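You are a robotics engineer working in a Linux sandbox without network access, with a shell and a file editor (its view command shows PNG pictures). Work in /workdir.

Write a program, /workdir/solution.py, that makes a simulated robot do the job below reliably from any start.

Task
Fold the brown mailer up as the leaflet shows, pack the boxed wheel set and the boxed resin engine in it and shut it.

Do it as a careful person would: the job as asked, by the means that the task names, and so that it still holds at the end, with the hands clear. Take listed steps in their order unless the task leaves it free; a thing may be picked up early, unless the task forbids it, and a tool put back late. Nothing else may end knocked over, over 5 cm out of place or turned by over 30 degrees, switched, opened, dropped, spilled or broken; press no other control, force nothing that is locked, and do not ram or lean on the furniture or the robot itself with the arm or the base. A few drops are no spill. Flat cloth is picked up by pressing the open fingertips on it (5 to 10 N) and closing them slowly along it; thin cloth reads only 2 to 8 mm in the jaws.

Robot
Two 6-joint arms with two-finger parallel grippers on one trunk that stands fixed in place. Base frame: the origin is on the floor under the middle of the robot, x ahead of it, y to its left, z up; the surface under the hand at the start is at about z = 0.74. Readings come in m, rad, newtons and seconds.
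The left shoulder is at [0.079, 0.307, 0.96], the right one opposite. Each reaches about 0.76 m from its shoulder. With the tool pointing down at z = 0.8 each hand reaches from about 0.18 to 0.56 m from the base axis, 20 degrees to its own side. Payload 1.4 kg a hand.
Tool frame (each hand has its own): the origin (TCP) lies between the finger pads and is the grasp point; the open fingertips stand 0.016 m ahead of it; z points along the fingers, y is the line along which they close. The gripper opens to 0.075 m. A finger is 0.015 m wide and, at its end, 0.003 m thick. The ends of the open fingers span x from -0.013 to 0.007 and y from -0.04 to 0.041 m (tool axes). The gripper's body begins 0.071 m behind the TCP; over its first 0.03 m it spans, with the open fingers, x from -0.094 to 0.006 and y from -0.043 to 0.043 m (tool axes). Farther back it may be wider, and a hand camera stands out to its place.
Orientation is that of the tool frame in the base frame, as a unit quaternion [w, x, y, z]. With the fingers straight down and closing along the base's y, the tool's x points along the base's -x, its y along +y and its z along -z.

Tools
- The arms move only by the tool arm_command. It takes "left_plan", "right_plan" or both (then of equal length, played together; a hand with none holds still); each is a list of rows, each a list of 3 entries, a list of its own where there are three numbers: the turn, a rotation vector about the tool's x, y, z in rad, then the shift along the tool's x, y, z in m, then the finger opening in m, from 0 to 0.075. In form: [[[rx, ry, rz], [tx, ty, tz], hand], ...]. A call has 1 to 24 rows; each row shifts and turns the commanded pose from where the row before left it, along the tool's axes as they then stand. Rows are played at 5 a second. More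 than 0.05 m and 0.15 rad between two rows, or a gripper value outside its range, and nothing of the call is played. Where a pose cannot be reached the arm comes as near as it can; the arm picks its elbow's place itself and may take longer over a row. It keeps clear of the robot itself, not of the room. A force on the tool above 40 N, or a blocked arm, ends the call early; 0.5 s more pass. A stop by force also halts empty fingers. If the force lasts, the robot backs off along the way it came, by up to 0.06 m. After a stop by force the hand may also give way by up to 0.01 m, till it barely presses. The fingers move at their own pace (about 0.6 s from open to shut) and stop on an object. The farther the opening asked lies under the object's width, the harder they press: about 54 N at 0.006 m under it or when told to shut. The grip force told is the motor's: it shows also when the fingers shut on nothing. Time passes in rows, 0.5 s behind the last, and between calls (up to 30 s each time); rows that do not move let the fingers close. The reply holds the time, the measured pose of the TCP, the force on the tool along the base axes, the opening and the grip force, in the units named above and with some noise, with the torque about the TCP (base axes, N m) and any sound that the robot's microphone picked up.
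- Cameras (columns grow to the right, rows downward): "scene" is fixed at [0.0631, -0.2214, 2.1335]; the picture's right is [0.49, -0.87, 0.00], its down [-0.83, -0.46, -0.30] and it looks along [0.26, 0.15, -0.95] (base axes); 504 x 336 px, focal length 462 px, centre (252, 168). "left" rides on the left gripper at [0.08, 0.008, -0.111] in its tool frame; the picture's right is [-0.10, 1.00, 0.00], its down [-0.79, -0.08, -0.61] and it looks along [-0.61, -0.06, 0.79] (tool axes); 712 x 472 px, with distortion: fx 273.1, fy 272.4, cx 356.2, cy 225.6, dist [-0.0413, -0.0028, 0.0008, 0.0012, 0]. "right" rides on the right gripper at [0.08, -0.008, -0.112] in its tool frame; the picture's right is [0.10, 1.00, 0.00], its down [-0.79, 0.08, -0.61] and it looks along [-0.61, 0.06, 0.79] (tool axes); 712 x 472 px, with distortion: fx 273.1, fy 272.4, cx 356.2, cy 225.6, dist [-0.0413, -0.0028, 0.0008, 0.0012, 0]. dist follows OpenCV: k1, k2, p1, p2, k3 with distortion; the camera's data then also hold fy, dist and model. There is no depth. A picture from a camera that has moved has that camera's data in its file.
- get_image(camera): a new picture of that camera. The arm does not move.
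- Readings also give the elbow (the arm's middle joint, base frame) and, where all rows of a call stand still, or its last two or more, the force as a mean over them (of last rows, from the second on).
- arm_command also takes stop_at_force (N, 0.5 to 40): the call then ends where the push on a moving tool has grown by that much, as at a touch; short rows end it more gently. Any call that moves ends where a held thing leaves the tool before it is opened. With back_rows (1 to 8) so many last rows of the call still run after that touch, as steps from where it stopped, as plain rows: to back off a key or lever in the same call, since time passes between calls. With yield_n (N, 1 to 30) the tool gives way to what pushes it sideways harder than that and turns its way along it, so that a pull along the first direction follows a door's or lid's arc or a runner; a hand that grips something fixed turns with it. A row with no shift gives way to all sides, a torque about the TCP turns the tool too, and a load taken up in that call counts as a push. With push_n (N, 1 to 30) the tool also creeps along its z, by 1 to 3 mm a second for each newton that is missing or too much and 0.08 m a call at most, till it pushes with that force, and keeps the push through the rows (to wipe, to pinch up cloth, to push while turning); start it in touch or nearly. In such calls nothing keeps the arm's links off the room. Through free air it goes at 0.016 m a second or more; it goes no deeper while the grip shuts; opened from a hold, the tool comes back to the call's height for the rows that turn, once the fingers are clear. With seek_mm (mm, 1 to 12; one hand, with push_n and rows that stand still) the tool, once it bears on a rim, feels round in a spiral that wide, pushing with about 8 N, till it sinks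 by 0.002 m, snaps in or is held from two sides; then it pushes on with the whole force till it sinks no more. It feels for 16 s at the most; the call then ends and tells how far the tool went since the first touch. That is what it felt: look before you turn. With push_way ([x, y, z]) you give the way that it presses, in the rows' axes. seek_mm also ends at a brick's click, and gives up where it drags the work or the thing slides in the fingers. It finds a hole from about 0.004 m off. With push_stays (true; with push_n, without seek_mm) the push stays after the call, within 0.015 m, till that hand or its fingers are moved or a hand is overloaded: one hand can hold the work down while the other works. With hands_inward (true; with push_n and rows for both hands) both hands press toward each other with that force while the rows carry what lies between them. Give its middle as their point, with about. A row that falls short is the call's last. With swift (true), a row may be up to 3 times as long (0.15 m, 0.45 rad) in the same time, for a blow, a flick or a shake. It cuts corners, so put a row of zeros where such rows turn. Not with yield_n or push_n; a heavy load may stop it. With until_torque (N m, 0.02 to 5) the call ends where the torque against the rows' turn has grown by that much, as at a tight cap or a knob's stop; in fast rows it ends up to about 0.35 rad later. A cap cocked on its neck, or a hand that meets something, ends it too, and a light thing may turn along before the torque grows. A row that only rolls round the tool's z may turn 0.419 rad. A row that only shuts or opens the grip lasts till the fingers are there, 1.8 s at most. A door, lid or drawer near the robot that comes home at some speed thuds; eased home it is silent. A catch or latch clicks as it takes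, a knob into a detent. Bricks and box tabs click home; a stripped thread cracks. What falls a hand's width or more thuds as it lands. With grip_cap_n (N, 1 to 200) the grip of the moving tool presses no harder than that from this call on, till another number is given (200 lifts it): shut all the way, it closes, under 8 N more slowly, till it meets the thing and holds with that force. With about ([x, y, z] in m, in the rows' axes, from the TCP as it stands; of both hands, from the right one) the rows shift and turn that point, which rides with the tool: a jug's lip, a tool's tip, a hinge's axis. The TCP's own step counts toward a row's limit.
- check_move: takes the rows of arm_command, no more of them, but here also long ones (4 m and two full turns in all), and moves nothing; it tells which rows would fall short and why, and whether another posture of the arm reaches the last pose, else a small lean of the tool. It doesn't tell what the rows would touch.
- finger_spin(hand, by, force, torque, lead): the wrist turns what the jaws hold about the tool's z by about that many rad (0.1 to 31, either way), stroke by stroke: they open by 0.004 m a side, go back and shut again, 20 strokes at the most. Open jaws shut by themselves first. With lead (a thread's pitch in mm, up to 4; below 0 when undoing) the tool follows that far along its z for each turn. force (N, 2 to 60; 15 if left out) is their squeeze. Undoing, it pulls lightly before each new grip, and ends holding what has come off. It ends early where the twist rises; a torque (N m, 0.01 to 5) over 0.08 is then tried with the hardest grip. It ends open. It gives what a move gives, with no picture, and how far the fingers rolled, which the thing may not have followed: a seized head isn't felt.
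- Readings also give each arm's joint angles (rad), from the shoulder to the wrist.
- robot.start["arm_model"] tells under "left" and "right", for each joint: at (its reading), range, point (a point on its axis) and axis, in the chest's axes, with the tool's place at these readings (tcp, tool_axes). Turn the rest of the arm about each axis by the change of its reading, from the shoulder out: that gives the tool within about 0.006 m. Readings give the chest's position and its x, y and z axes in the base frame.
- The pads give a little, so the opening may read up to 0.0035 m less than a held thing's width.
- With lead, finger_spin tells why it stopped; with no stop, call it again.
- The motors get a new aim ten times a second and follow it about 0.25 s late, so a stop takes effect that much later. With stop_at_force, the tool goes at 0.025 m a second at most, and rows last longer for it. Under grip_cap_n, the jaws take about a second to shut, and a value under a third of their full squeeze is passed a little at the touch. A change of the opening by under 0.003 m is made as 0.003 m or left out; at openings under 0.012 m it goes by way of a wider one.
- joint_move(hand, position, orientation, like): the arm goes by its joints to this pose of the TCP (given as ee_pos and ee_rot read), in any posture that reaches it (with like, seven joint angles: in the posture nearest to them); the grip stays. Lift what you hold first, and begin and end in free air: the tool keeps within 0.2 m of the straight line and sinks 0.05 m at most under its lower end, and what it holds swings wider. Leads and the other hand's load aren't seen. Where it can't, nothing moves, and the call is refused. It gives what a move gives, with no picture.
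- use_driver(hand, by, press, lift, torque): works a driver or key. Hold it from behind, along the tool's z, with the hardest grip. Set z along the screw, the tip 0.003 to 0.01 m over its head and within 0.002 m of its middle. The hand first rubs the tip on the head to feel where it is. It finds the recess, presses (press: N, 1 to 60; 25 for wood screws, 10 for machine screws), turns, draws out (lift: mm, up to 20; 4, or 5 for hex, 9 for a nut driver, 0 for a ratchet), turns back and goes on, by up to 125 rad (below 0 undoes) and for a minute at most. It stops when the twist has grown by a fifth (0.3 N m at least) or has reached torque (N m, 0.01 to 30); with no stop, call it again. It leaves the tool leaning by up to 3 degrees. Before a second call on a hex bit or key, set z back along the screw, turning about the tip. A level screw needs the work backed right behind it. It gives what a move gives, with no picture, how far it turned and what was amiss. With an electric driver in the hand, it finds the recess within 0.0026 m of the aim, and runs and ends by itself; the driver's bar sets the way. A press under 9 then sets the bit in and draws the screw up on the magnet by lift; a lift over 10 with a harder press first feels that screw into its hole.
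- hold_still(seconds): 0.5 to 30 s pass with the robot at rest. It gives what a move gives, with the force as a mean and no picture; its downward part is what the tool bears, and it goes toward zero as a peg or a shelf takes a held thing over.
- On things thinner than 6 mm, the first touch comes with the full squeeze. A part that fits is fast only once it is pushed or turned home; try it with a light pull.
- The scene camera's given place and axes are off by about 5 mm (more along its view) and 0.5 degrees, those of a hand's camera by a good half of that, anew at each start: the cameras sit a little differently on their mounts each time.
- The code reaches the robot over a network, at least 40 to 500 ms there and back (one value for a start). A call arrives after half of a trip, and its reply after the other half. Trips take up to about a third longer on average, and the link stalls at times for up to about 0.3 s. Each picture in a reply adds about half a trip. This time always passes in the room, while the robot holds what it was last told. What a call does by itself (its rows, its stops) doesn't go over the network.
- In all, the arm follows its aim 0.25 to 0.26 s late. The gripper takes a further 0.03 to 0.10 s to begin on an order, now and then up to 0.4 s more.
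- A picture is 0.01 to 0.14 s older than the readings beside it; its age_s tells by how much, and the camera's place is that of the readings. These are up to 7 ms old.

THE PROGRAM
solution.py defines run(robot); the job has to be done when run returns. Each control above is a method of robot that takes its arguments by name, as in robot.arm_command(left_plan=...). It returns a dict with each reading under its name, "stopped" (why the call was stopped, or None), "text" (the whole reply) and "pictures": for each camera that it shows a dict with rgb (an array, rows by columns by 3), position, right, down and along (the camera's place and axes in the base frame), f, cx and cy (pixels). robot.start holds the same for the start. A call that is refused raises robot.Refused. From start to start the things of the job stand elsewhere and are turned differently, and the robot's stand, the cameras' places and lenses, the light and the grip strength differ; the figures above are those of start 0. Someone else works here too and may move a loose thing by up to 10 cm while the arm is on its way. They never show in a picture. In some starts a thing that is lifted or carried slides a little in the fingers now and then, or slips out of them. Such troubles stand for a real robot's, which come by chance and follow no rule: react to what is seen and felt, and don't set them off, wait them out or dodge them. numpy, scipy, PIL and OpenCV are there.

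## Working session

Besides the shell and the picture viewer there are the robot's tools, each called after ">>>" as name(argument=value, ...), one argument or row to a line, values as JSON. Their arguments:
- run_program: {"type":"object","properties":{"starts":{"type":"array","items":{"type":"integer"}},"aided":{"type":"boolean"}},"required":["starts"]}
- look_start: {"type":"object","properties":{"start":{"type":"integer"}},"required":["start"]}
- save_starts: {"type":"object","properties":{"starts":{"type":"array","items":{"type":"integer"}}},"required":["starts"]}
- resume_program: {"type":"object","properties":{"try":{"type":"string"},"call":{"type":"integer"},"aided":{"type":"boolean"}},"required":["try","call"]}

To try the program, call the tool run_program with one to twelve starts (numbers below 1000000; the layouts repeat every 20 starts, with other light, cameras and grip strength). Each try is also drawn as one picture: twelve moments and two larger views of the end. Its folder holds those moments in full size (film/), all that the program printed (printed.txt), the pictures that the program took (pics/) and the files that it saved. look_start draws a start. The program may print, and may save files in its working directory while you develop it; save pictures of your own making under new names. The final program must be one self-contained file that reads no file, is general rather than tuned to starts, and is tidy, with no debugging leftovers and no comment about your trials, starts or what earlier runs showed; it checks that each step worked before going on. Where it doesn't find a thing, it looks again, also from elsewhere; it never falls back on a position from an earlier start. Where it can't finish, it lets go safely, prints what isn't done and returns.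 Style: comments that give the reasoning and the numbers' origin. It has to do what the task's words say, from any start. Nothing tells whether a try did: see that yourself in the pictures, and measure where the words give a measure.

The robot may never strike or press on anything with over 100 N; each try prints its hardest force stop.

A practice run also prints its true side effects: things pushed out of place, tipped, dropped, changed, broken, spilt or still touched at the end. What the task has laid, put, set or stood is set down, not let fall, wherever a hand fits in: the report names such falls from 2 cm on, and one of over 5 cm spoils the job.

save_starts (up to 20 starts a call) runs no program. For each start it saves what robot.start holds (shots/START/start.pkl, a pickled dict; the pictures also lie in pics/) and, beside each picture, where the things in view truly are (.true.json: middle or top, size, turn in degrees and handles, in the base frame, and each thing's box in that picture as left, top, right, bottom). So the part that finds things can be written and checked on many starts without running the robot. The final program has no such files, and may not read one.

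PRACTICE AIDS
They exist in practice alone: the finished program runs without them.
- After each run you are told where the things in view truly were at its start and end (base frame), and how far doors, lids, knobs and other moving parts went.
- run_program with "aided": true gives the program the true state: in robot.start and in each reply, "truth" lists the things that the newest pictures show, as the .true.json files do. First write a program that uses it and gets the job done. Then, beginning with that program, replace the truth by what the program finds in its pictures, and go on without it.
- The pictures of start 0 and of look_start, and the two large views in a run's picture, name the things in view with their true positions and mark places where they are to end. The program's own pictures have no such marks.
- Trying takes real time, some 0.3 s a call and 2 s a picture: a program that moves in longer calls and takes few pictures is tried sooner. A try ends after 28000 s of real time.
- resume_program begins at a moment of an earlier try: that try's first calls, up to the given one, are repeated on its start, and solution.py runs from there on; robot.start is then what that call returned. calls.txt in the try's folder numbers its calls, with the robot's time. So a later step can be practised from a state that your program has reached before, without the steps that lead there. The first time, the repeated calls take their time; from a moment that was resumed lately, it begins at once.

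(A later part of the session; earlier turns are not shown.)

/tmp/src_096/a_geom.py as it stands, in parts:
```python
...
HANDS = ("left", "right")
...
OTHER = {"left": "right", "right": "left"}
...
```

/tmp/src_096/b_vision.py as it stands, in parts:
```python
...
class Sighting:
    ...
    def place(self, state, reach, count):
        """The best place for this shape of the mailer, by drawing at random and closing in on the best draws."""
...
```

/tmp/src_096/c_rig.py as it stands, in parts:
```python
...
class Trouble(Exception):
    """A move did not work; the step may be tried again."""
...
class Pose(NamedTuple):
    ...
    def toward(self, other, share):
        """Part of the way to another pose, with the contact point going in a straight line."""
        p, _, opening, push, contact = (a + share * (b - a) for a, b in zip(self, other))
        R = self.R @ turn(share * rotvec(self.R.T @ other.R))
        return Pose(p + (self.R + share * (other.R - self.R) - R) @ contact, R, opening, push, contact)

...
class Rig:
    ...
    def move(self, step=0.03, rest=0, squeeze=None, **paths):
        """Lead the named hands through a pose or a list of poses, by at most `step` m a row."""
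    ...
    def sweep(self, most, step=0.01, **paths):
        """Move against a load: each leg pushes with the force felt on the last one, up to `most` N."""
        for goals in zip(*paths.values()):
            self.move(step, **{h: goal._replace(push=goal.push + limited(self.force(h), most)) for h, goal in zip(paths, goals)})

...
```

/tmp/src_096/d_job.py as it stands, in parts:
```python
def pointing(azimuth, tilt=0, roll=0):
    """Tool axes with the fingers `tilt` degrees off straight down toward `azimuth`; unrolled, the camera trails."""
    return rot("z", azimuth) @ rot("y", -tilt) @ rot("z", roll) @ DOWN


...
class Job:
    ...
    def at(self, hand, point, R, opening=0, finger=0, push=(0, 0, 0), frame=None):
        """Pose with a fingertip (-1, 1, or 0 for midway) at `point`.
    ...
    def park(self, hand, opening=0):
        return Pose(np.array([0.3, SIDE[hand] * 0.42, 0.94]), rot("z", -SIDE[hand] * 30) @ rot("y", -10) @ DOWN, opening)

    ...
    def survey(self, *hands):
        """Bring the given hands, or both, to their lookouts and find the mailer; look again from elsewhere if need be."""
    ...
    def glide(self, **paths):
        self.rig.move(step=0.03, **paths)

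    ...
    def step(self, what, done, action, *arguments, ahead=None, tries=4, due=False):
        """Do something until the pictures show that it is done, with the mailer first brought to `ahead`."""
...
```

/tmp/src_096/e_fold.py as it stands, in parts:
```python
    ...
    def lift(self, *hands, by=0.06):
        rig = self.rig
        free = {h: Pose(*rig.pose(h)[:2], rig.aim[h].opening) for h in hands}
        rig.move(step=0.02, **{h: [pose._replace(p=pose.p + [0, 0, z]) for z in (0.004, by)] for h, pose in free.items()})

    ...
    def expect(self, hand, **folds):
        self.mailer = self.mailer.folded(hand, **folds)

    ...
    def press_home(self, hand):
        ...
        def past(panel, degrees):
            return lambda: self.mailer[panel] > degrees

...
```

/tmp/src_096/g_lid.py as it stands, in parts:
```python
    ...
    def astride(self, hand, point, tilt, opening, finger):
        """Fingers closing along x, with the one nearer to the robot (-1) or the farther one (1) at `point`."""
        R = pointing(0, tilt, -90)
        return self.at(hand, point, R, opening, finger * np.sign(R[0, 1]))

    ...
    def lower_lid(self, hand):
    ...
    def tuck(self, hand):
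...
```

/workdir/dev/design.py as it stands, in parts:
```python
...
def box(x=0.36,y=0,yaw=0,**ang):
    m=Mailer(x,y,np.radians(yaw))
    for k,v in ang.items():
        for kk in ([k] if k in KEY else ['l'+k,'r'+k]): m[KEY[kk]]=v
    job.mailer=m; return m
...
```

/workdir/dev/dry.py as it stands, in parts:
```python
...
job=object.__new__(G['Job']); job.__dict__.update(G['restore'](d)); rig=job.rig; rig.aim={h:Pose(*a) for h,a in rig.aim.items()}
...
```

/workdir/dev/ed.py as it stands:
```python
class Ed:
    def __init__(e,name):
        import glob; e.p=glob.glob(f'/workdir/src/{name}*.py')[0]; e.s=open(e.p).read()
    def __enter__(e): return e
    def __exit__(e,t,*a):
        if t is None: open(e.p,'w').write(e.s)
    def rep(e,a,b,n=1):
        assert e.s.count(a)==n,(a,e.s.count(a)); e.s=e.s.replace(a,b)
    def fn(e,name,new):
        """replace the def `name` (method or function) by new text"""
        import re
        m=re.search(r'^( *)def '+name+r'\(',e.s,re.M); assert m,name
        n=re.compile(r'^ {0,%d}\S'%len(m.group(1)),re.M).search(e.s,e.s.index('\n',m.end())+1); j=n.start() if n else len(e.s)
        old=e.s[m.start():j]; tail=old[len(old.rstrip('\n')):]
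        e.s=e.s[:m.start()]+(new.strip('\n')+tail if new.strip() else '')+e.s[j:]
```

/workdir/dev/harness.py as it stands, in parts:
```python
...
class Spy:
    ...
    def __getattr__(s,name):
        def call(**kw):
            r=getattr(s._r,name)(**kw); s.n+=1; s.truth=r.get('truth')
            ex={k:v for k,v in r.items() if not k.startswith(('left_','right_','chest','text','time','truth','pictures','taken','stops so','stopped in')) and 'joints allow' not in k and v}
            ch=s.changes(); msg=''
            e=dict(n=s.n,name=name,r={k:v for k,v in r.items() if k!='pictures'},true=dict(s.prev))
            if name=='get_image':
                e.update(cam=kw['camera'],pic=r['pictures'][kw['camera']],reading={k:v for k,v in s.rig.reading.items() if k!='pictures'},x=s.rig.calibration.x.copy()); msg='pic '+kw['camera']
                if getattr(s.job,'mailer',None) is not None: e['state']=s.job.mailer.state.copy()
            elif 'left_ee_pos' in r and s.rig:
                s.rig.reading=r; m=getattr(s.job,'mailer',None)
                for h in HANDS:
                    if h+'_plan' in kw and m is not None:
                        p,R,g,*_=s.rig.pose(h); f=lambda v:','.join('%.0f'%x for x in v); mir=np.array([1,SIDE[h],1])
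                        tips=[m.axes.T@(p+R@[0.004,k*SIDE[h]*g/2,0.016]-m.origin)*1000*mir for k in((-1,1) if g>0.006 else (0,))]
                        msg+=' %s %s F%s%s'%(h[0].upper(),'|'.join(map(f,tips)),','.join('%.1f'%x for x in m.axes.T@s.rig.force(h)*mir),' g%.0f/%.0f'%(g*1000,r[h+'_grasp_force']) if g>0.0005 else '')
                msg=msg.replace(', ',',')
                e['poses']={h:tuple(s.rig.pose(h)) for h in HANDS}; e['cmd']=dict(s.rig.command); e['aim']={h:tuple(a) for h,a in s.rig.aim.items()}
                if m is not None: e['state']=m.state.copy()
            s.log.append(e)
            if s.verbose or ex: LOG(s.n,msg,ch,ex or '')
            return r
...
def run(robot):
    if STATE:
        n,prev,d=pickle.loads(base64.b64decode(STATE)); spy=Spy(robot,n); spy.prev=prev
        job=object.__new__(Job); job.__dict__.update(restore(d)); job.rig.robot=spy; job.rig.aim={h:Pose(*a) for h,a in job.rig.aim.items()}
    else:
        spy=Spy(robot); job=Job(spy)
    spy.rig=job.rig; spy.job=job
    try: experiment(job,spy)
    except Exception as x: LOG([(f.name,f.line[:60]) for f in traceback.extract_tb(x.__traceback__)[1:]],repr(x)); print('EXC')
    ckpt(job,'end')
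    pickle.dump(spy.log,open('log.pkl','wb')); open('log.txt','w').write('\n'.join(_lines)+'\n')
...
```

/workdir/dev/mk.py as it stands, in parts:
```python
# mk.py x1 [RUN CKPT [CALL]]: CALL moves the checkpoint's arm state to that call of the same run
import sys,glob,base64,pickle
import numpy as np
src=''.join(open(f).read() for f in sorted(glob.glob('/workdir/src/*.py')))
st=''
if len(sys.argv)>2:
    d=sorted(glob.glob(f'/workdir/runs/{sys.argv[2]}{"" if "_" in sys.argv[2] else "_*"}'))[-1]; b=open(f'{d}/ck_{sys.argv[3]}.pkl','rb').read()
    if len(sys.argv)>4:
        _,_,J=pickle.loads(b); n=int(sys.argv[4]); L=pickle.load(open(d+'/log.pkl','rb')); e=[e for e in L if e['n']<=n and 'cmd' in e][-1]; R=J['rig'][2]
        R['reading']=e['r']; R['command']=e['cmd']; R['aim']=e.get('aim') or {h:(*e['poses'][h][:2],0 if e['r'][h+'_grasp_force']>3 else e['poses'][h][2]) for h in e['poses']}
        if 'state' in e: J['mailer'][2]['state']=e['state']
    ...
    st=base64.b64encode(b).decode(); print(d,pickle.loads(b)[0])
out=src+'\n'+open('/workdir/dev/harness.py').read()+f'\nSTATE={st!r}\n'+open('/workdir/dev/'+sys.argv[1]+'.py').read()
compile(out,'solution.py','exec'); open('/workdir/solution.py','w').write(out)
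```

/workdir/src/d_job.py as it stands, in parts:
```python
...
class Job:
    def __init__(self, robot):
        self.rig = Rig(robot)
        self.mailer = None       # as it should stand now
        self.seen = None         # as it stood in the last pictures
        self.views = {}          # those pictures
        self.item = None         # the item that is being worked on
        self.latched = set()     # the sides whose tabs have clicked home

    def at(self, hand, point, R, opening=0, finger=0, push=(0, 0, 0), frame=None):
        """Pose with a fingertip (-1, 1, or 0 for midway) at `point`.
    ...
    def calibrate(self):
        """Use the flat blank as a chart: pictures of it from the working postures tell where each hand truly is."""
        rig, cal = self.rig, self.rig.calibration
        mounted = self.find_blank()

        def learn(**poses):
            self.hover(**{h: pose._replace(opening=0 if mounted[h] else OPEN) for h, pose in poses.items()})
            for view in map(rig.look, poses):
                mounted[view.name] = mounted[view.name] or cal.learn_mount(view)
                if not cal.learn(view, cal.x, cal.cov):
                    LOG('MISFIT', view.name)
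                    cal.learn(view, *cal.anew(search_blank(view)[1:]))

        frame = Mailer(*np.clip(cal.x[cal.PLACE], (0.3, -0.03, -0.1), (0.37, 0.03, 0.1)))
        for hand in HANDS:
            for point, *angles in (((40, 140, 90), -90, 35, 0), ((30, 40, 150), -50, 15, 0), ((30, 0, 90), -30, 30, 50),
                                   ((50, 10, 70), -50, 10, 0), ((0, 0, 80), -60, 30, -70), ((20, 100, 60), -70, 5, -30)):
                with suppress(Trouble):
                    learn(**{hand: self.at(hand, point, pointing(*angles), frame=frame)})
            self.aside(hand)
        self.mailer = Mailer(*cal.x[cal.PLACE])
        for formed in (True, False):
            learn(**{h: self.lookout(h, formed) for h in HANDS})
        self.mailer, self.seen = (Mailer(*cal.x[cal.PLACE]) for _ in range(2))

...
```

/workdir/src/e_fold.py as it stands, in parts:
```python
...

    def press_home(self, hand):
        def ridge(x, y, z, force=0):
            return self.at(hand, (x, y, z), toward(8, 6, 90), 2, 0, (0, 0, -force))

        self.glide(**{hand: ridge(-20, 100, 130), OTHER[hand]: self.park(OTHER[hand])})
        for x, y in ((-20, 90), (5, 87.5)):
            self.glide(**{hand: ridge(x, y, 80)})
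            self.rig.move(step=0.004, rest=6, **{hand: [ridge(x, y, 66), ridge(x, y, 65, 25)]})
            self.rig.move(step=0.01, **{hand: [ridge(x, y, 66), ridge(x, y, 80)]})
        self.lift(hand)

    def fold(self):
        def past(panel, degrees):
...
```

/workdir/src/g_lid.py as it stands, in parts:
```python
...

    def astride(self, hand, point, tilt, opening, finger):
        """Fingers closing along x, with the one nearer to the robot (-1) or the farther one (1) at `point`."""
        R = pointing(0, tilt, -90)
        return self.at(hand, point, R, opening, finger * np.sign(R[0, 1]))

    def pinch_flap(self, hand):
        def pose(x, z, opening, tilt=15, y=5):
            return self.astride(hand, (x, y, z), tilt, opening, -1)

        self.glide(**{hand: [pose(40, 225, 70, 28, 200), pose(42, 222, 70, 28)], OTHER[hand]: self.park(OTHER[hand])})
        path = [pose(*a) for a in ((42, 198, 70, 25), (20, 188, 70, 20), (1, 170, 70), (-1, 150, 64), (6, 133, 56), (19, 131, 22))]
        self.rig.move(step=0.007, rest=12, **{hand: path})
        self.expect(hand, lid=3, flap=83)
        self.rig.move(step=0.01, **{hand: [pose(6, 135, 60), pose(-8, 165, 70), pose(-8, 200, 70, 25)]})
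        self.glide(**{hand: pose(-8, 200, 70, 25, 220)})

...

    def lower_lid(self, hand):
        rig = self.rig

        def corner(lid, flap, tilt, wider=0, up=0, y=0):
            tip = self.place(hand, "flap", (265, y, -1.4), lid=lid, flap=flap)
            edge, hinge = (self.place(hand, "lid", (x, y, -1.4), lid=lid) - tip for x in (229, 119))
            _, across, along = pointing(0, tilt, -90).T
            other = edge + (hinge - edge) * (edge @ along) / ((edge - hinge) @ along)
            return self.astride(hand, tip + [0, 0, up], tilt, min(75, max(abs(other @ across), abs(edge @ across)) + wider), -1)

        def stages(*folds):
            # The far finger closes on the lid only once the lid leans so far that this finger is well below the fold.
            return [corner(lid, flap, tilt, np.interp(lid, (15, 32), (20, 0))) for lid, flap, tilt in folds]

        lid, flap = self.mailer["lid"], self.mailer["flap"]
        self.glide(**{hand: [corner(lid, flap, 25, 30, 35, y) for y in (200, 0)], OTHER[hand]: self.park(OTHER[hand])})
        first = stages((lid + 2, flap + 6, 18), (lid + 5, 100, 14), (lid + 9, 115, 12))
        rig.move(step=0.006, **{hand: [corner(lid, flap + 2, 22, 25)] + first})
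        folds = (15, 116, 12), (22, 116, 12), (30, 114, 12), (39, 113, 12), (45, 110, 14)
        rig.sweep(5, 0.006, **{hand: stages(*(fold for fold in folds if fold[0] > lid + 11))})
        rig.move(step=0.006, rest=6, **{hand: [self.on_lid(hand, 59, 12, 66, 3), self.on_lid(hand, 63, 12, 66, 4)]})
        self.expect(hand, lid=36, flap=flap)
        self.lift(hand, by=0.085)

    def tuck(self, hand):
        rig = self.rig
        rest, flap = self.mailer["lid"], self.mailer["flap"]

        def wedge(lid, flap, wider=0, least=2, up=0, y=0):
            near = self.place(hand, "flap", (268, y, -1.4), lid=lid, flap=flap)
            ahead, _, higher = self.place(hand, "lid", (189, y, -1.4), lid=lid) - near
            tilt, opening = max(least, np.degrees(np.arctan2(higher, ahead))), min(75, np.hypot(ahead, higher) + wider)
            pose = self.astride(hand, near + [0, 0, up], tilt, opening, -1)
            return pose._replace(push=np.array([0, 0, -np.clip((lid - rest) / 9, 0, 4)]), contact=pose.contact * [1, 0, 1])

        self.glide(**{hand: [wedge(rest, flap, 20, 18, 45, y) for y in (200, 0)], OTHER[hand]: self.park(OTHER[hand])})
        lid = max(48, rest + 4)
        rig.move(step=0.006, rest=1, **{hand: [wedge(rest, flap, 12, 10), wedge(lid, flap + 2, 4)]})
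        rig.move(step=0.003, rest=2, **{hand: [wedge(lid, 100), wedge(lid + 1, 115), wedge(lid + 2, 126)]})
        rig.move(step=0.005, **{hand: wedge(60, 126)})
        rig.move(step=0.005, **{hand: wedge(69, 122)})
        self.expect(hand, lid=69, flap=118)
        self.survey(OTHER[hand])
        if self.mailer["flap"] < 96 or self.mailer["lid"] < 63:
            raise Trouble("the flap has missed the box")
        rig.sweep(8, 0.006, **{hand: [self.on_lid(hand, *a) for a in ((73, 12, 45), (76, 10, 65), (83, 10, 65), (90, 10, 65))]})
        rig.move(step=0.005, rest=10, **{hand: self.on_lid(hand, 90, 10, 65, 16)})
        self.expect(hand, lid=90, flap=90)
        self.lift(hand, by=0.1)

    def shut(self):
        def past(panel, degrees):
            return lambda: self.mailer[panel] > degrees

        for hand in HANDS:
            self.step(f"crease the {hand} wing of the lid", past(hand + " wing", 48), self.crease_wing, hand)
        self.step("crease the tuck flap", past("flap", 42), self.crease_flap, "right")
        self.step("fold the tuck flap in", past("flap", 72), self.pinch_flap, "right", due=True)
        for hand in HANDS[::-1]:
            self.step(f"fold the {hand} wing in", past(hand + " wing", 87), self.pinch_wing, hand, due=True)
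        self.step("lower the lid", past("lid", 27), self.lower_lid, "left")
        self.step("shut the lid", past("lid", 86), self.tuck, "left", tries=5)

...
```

```bash
cd /workdir; f(){ awk "/STEP .* $2/{n++} n==$3" runs/096_start$1/log.txt | sed -E 's/ (wheel|resin)=\([^)]*\)//g; s/ [RL] -[0-9]+,4[0-9]+,[0-9]+ F[-0-9.,]+//; s/,0,(-?[0-9]+),0\)/)/' | cut -c1-130 | sed -n "$4"; }; for s in 43 47 49 50 53 56; do f $s "fold the tuck flap in" 1 3,4p | tr '\n' ' '; echo; done; for s in 47 50 53; do echo == $s; f $s "shut the lid" 1 11,16p; done; f 50 "fold the right wing in" 1 6,7p
```

```text
509  R 21,3,150|43,3,157 F1.7,0.2,-5.9 g23/5 T=134 L=10 B=91  510  R 21,3,150|43,3,157 F1.7,0.2,-5.9 g23/6   
533  R 23,5,150|45,5,157 F1.5,-0.2,-5.8 g23/4 M=(400,-2) T=136 L=8 B=91  534  R 23,5,150|45,5,157 F1.5,-0.2,-5.8 g23/4   
515  R 24,5,147|43,5,153 F1.1,-0.3,-5.0 g20/4 M=(386,-14,1,-2,0) T=144 L=10 B=91 {'stopped': 'stopped in row 24 (right hand): the  516  R 23,4,142|43,4,148 F0.3,0.1,-3.3 g21/2 M=(386,-14) T=147  
522  R 22,4,145|42,4,151 F0.9,0.1,-4.2 g21/3 T=146 L=10 B=91  523  R 22,4,145|42,4,151 F0.8,0.1,-4.1 g21/3   
519  R 24,4,146|43,4,152 F1.0,0.1,-4.5 g20/3 M=(394,-6) T=143 L=10 B=91  520  R 23,3,146|42,3,152 F1.0,0.1,-4.6 g20/2   
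521  R 23,4,151|43,4,157 F1.5,-0.0,-6.3 g21/5 T=137 L=9 B=91  522  R 23,4,151|44,4,157 F1.5,-0.0,-6.2 g21/4   
== 47
586  L -59,1,72|-17,1,80 F0.3,0.1,-1.1 g44/0 T=100 L=78 
587  L -73,-1,70|-9,-1,82 F-0.8,0.2,-0.2 g65/1 T=102 L=75 
588  L -75,-2,66|-11,-1,78 F-0.8,-0.0,-1.2 g65/0 T=100 L=78 
589  L -76,-2,58|-12,-1,70 F-0.7,-0.0,-2.4 g65/1 T=95 L=84 
590  L -83,-1,49|-18,-1,59 F-0.6,0.0,-14.0 g65/2 M=(401,-2) F=89 T=88 L=91 
591  L -81,-0,148|-17,0,158 F-0.4,-0.0,0.4 g65/0  
== 50
575  L -58,0,75|-13,0,84 F0.3,0.4,-2.4 g46/1 M=(386,-7) T=102 L=73 
576  L -73,-2,70|-9,-2,83 F-0.5,0.3,-1.9 g65/0 M=(387,-7) 
577  L -75,-2,64|-12,-2,76 F-0.9,0.4,-2.0 g65/0 M=(386,-7) T=99 L=79 
578  L -77,-1,56|-14,-1,68 F-0.8,0.5,-2.7 g65/0 T=94 L=86 F=89 
579  L -81,-1,49|-17,-1,60 F-0.7,0.1,-14.1 g65/2 M=(385,-7) T=88 L=91 
580  L -80,-3,149|-16,-2,160 F0.1,0.1,-0.2 g65/0  
== 53
572  L -56,1,74|-13,1,83 F-0.1,0.5,-1.7 g44/0 M=(383,-5) T=101 L=74 F=89 
573  L -73,1,69|-9,1,81 F-1.4,0.3,-0.4 g65/1 M=(382,-5) T=102 
574  L -77,1,63|-14,1,75 F-1.7,0.3,-0.4 g65/0 M=(379,-5) T=98 L=80 
575  L -80,1,56|-16,1,68 F-1.4,0.3,-1.1 g65/1 M=(378,-5) T=93 L=86 
576  L -82,1,49|-18,2,60 F-0.5,-0.1,-14.2 g65/1 T=88 L=91 
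577  L -81,1,152|-17,1,163 F0.4,-0.1,-1.1 g65/0  
533  R 45,58,105|55,58,105 F0.2,-1.0,-0.1 g11/1 rw=164 
534  R 45,58,105|55,58,105 F0.2,-1.0,-0.1 g11/1 
```

```bash
cd /workdir; cat > /tmp/e.py <<'E'
exec(open('/workdir/dev/ed.py').read())
with Ed('g_') as e:
    e.fn('on_lid','')
    e.fn('lower_lid','''    def lower_lid(self, hand):
        """Lay the slanting side of the shut fingers on the lid's fold and bear down; a level push would tip the light box."""
        def pose(lid, force=0, up=0, y=0):
            tip = self.place(hand, "lid", (230, y, -1.4), lid=lid) + [22, 0, up - 12]
            return self.at(hand, tip, pointing(0, 40, -90), push=(0, 0, -force))

        now = self.mailer["lid"]
        self.glide(**{hand: [pose(now, 0, 45, y) for y in (200, 0)], OTHER[hand]: self.park(OTHER[hand])})
        self.rig.move(step=0.006, rest=6, **{hand: [pose(now)] + [pose(lid, 2) for lid in np.linspace(now, 56, 5)]})
        self.rig.move(step=0.012, **{hand: [pose(44, 1), pose(30), pose(25, 0, 55)]})
        self.expect(hand, lid=32)
''')
    e.fn('tuck','''    def tuck(self, hand):
        rig = self.rig
        rest, flap = self.mailer["lid"], self.mailer["flap"]

        def wedge(lid, flap, wider=0, least=0, up=0, y=0):
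            near = self.place(hand, "flap", (272, y, -1.4), lid=lid, flap=flap)
            ahead, _, higher = self.place(hand, "lid", (186, y, -1.4), lid=lid) - near
            tilt, opening = max(least, np.degrees(np.arctan2(higher, ahead))), min(75, np.hypot(ahead, higher) + wider)
            pose = self.astride(hand, near + [0, 0, up], tilt, opening, -1, np.clip((lid - rest) / 10, 0, 3))
            return pose._replace(contact=pose.contact * [1, 0, 1])

        def on_lid(lid, tilt, opening, force=0):
            return self.astride(hand, self.place(hand, "lid", (190, 0, -1.4), lid=lid), tilt, opening, 1, force)

        self.glide(**{hand: [wedge(rest, flap, 20, 18, 45, y) for y in (200, 0)], OTHER[hand]: self.park(OTHER[hand])})
        lid = max(55, rest + 3)
        rig.move(step=0.006, rest=2, **{hand: [wedge(rest, flap, 10, 10), wedge((rest + lid) / 2, flap, 4, 5), wedge(lid, flap + 3)]})
        rig.move(step=0.003, rest=2, **{hand: [wedge(lid, 100), wedge(lid, 112), wedge(lid, 122)]})
        rig.move(step=0.005, **{hand: [wedge(62, 122), wedge(69, 120)]})
        self.expect(hand, lid=70, flap=117)
        self.survey(OTHER[hand])
        if (self.mailer["flap"] < 96 or self.mailer["lid"] < 63) and self.doubts < 2:
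            self.doubts += 1
            self.expect(hand, lid=41, flap=flap)
            raise Trouble("the flap has missed the box")
        rig.sweep(8, 0.006, **{hand: [on_lid(*a) for a in ((73, 12, 47), (76, 10, 66), (83, 10, 66), (90, 10, 66))]})
        rig.move(step=0.005, rest=10, **{hand: on_lid(90, 10, 66, 16)})
        self.expect(hand, lid=90, flap=90)
        self.lift(hand, by=0.1)
''')
    e.rep('def astride(self, hand, point, tilt, opening, finger):','def astride(self, hand, point, tilt, opening, finger, force=0):')
    e.rep('opening, finger * np.sign(R[0, 1]))','opening, finger * np.sign(R[0, 1]), (0, 0, -force))')
    e.rep('(19, 131, 22))','(19, 131, 22), (26, 133, 15))')
    e.rep('lid=3, flap=83','lid=3, flap=87')
    e.rep('self.crease_wing, hand)','self.crease_wing, hand, ahead=ahead)')
    e.rep('self.crease_flap, "right")','self.crease_flap, "right", ahead=ahead)')
    e.rep('self.pinch_flap, "right", due','self.pinch_flap, "right", ahead=ahead, due')
    e.rep('self.pinch_wing, hand, due','self.pinch_wing, hand, ahead=ahead, due')
    e.rep('self.lower_lid, "left")','self.lower_lid, "left", ahead=ahead)')
    e.rep('past("lid", 27)','past("lid", 23)')
    e.rep('''        for hand in HANDS:
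            self.step(f"crease the''','''        ahead = 0.36, 0.425, 2
        for hand in HANDS:
            self.step(f"crease the''')
with Ed('d_') as e:
    e.rep('''clicked home
''','''clicked home
        self.doubts = 0          # how often the tuck flap has seemed to miss the box
''')
with Ed('e_') as e:
    e.fn('press_home','''    def press_home(self, hand):
        def ridge(z, force=0):
            return self.at(hand, (-15, 92, z), toward(8, 6, 90), 2, 0, (0, 0, -force))

        self.glide(**{hand: [ridge(130), ridge(82)], OTHER[hand]: self.park(OTHER[hand])})
        self.rig.move(step=0.004, rest=1, **{hand: [ridge(66), ridge(65, 6)]})
        _, y, z = self.tip(hand)
        if abs(y - 92) > 4.5 or z < 56:
            raise Trouble("the fingertips are not on the wall")
        self.rig.move(step=0.004, rest=8, **{hand: ridge(65, 22)})
        self.lift(hand)
''')
s=open('/workdir/dev/harness.py').read().replace("job=object.__new__(Job); job.__dict__","job=object.__new__(Job); job.__dict__")+"Job.doubts=0\n"
open('/workdir/dev/harness.py','w').write(s)
E
python3 /tmp/e.py; for x in 0.36 0.39 0.425; do python3 dev/mk.py x1 096_start50 $(grep "STEP.*fold the tuck flap" runs/096_start50/log.txt | cut -d' ' -f2) >/dev/null && NEAR=1 python3 dev/dry.py x=$(python3 -c "print($x+(0.001 if $x<0.4 else -0.001))") | grep -v "^--\|free_box\|hold_box" | cut -c1-140; done; python3 dev/steps.py 096 | grep -E "==|!|\[[^c{]" | grep -v "shut lid" | sed -E 's/ t=[0-9]+//; s/\([-0-9,]*\)//g' | cut -c1-200
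```

```text
near r:T:-3(u-1@68) pinch_flap<_step
body 99 gap 99 (2, 'r6') glide<pinch_wing<_step 
near r:T:4(u-1@44) r:rw:-7(u+1@52) pinch_wing<_step
near l:T:4(u+1@44) l:lw:-8(u-1@52) pinch_wing<_step
near l:L:-6(u+1@54) l:T:-6(u+1@54) tuck<_step
near l:L:1(u+1@51) l:T:-1(u+1@51) tuck<_step
near l:T:-1(u+1@55) tuck<_step
PATH left L:-1(f+1@15 row2/10) lift<tuck<_step
dry ok, 127 s

near r:T:-3(u-1@68) pinch_flap<_step
body 99 gap 99 (2, 'r6') glide<pinch_wing<_step 
near r:T:4(u-1@44) r:rw:-7(u+1@52) pinch_wing<_step
near l:T:4(u+1@44) l:lw:-8(u-1@52) pinch_wing<_step
near l:L:-6(u+1@54) l:T:-6(u+1@54) tuck<_step
near l:L:1(u+1@51) l:T:-1(u+1@51) tuck<_step
near l:T:-1(u+1@55) tuck<_step
PATH left L:0(f+1@15 row2/10) lift<tuck<_step
dry ok, 127 s

near r:T:-3(u-1@68) pinch_flap<_step
body 99 gap 99 (4, 'r6') glide<pinch_wing<_step 
near r:T:4(u-1@44) r:rw:-7(u+1@52) pinch_wing<_step
near l:T:4(u+1@44) l:lw:-8(u-1@52) pinch_wing<_step
near l:L:-6(u+1@54) l:T:-6(u+1@54) tuck<_step
near l:L:1(u+1@51) l:T:-1(u+1@51) tuck<_step
near l:T:-1(u+1@55) tuck<_step
PATH left L:-0(f+1@8 row3/10) lift<tuck<_step
dry ok, 127 s

== 096_start43
179 tip front up: [lost 185] F18
319 roll left side ears: lfe96 lbe95 lo93 lt10 li52 F85 lfe90 lbe91 ro54 [lost 342] B91 lt58 li121 rbe87 ro47|lfe+11 li-22 [click 358] lt80 li99
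== 096_start47
== 096_start49
95 raise an ear back: [lost 100] lbe39
195 tip front up: [short 197] F36
374 roll right side ears: [lost 380] rfe90 rbe90 ro90 rt56 ri123 [click 395] rt83 ri97
513 fold tuck flap in: [lost 515] T83
== 096_start50
== 096_start51
308 roll left side ears: lfe98 lbe97 lo94 lt11 li53 F85 lfe90 lbe91 lo90 li57 ro54 [lost 331] B90 lt58 li121 rbe87 ro46|li-31 [click 347] F87 lt85 li95
== 096_start52
91 raise an ear back: [lost 96] lbe36
180 tip front up: [lost 186] F22
323 roll left side ears: lfe98 lbe97 lo94 lt11 li52 F86 lfe90 lbe91 lo90 ro56 [lost 346] B91 L-4 lt58 li122 rbe87 ro46 [click 362] F87 lt94 li86
== 096_start53
== 096_start55
169 tip front up: [short 171] F4
181 tip front up: [short 183] F24
341 roll left side ears: lfe98 lbe97 lo94 lt11 li52 F85 lfe90 lbe91 lo90 rfe83 ro52|lbe+14 [lost 364] B90 lt57 li122 rfe79 rbe86 ro43 [click 381] F87 lt94 li86 rfe83
== 096_start56
405 press left tabs home: [{'stopped': 'stopped in row 15 (left hand): the force on the tool pass 411] !a move ended early: stopped in row 15 (left hand): the force on the tool passed it lt92 li87
== 096_start57
335 roll left side ears: lfe94 lbe94 lo92 lt10 li52|lbe-20 F84 lfe90 ro55|lbe-17 [lost 358] B91 lt58 li121 rbe87 ro47 [click 374] F87 lt88 li91
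519 fold tuck flap in: [lost 521] T80
== 096_start58
46 move resin engine out way: [{'head pan, tilt': [-0.098, 1.093]} 47]  resin  
81 raise an ear back: [{'head pan, tilt': [-0.098, 1.093]} 82] lbe21
91 raise an ear back: [{'head pan, tilt': [-0.098, 1.093]} 92] lbe37
101 raise an ear back: [{'head pan, tilt': [-0.098, 1.093]} 102] lbe58
111 raise back: [{'head pan, tilt': [-0.098, 1.093]} 112] B28
122 raise back: [{'head pan, tilt': [-0.098, 1.093]} 123] B44 lbe53
158 lift left side: [{'head pan, tilt': [-0.098, 1.093]} 159] li23
168 lift right side: [{'head pan, tilt': [-0.098, 1.093]} 169] ri22
178 tip front up: [{'head pan, tilt': [-0.098, 1.093]} 179] F7
188 tip front up: [{'head pan, tilt': [-0.098, 1.093]} 189] [short 190] F26
200 stand front up: [{'head pan, tilt': [-0.098, 1.093]} 201] F76|rbe-8
211 fold left front ear: [{'head pan, tilt': [-0.098, 1.093]} 212] lfe66
225 fold right front ear: [{'head pan, tilt': [-0.098, 1.093]} 226] rfe66
251 stand back up: [{'head pan, tilt': [-0.098, 1.093]} 252] B78 lbe65 lw-13
269 fold right back ear: [{'head pan, tilt': [-0.098, 1.093]} 270] rbe65
283 raise right side: [{'head pan, tilt': [-0.098, 1.093]} 284] F68 B68 ro48
297 raise left side: [{'head pan, tilt': [-0.098, 1.093]} 298] lo48
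311 bend right side in: [{'head pan, tilt': [-0.098, 1.093]} 312] F61 B58 rfe82 rbe81 ro60 ri28
322 roll left side ears: [{'head pan, tilt': [-0.098, 1.093]} 323] lfe98 lbe98 lo94 lt10 li50 F82 lfe90 lbe91 lo90 li54 ro54 B90 L-4 lt58 li122 rbe87 ro47 [click 362] F87 lt93 li86 rfe84
369 roll right side ears: [{'head pan, tilt': [-0.098, 1.093]} 370] [lost 375] rfe90 rbe90 ro90 rt56 ri123|ri-12 [click 390] rt82 ri98
397 press right tabs home: [{'head pan, tilt': [-0.098, 1.093]} 398] rt93 ri86
408 press left tabs home: [{'head pan, tilt': [-0.098, 1.093]} 409]  wheel 
421 pack wheel set: [{'head pan, tilt': [-0.098, 1.093]} 422]   wheel  resin 
440 pack resin engine: [{'head pan, tilt': [-0.098, 1.093]} 441]   resin 
457 crease left wing lid: [{'head pan, tilt': [-0.098, 1.093]} 458] lw62
474 crease right wing lid: [{'head pan, tilt': [-0.098, 1.093]} 475] rw63
491 crease tuck flap: [{'head pan, tilt': [-0.098, 1.093]} 492] T53
508 fold tuck flap in: [{'head pan, tilt': [-0.098, 1.093]} 509] T78
516 fold right wing in: [{'head pan, tilt': [-0.098, 1.093]} 517] rw93
529 fold left wing in: [{'head pan, tilt': [-0.098, 1.093]} 530] lw94
542 lower lid: [{'head pan, tilt': [-0.098, 1.093]} 543] L33
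== 096_start59
82 raise an ear back: [lost 87] lbe27
105 raise an ear back: [lost 110] lbe32
185 tip front up: [short 187] F6
197 tip front up: [short 199] [lost 206] F27
```

```bash
cd /workdir; sed -i "s/'stops so','stopped in'))/'stops so','stopped in','head'))/" dev/harness.py; python3 dev/mk.py x1 096_start50 cal && python3 dev/dry.py | grep -v "lift<\|free_box\|^--\|^tilt\|fetch" | cut -c1-160; python3 dev/mk.py x1
```

```text
/workdir/runs/096_start50 37
body 99 gap 99 (4, 'l4') glide<take<start_back 
PATH left lfe:1(u+1@66 row11/12) glide<press<anchor
PATH right rfe:-4(f-1@13 row2/12) ro:-5(f-1@28 row3/12) rt:-7(f-1@35 row3/12) ri:-13(palm@99 row2/12) overbend_side<_step
PATH right ri:-3(f-1@41 row8/9) glide<take<erect
body 90 gap 6 (48, 'r3') seat<_seat<close_side rig.move(step=0.01, **{other: [prop(wall - 40, 20, 15), prop(wall - 22, 10, 15)]})
body 59 gap 8 (51, 'r4') seat<_seat<close_side rig.move(step=0.004, rest=1, **{other: [prop(wall - 22, 4, 15), prop(wall - 22, 4, 15, 10)]})
body 90 gap 6 (49, 'l3') seat<_seat<close_side rig.move(step=0.01, **{other: [prop(wall - 40, 20, 15), prop(wall - 22, 10, 15)]})
body 64 gap 7 (52, 'l4') seat<_seat<close_side rig.move(step=0.004, rest=1, **{other: [prop(wall - 22, 4, 15), prop(wall - 22, 4, 15, 10)]})
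body 99 gap 99 (3, 'r6') glide<pinch_wing<_step 
dry ok, 1038 s
```

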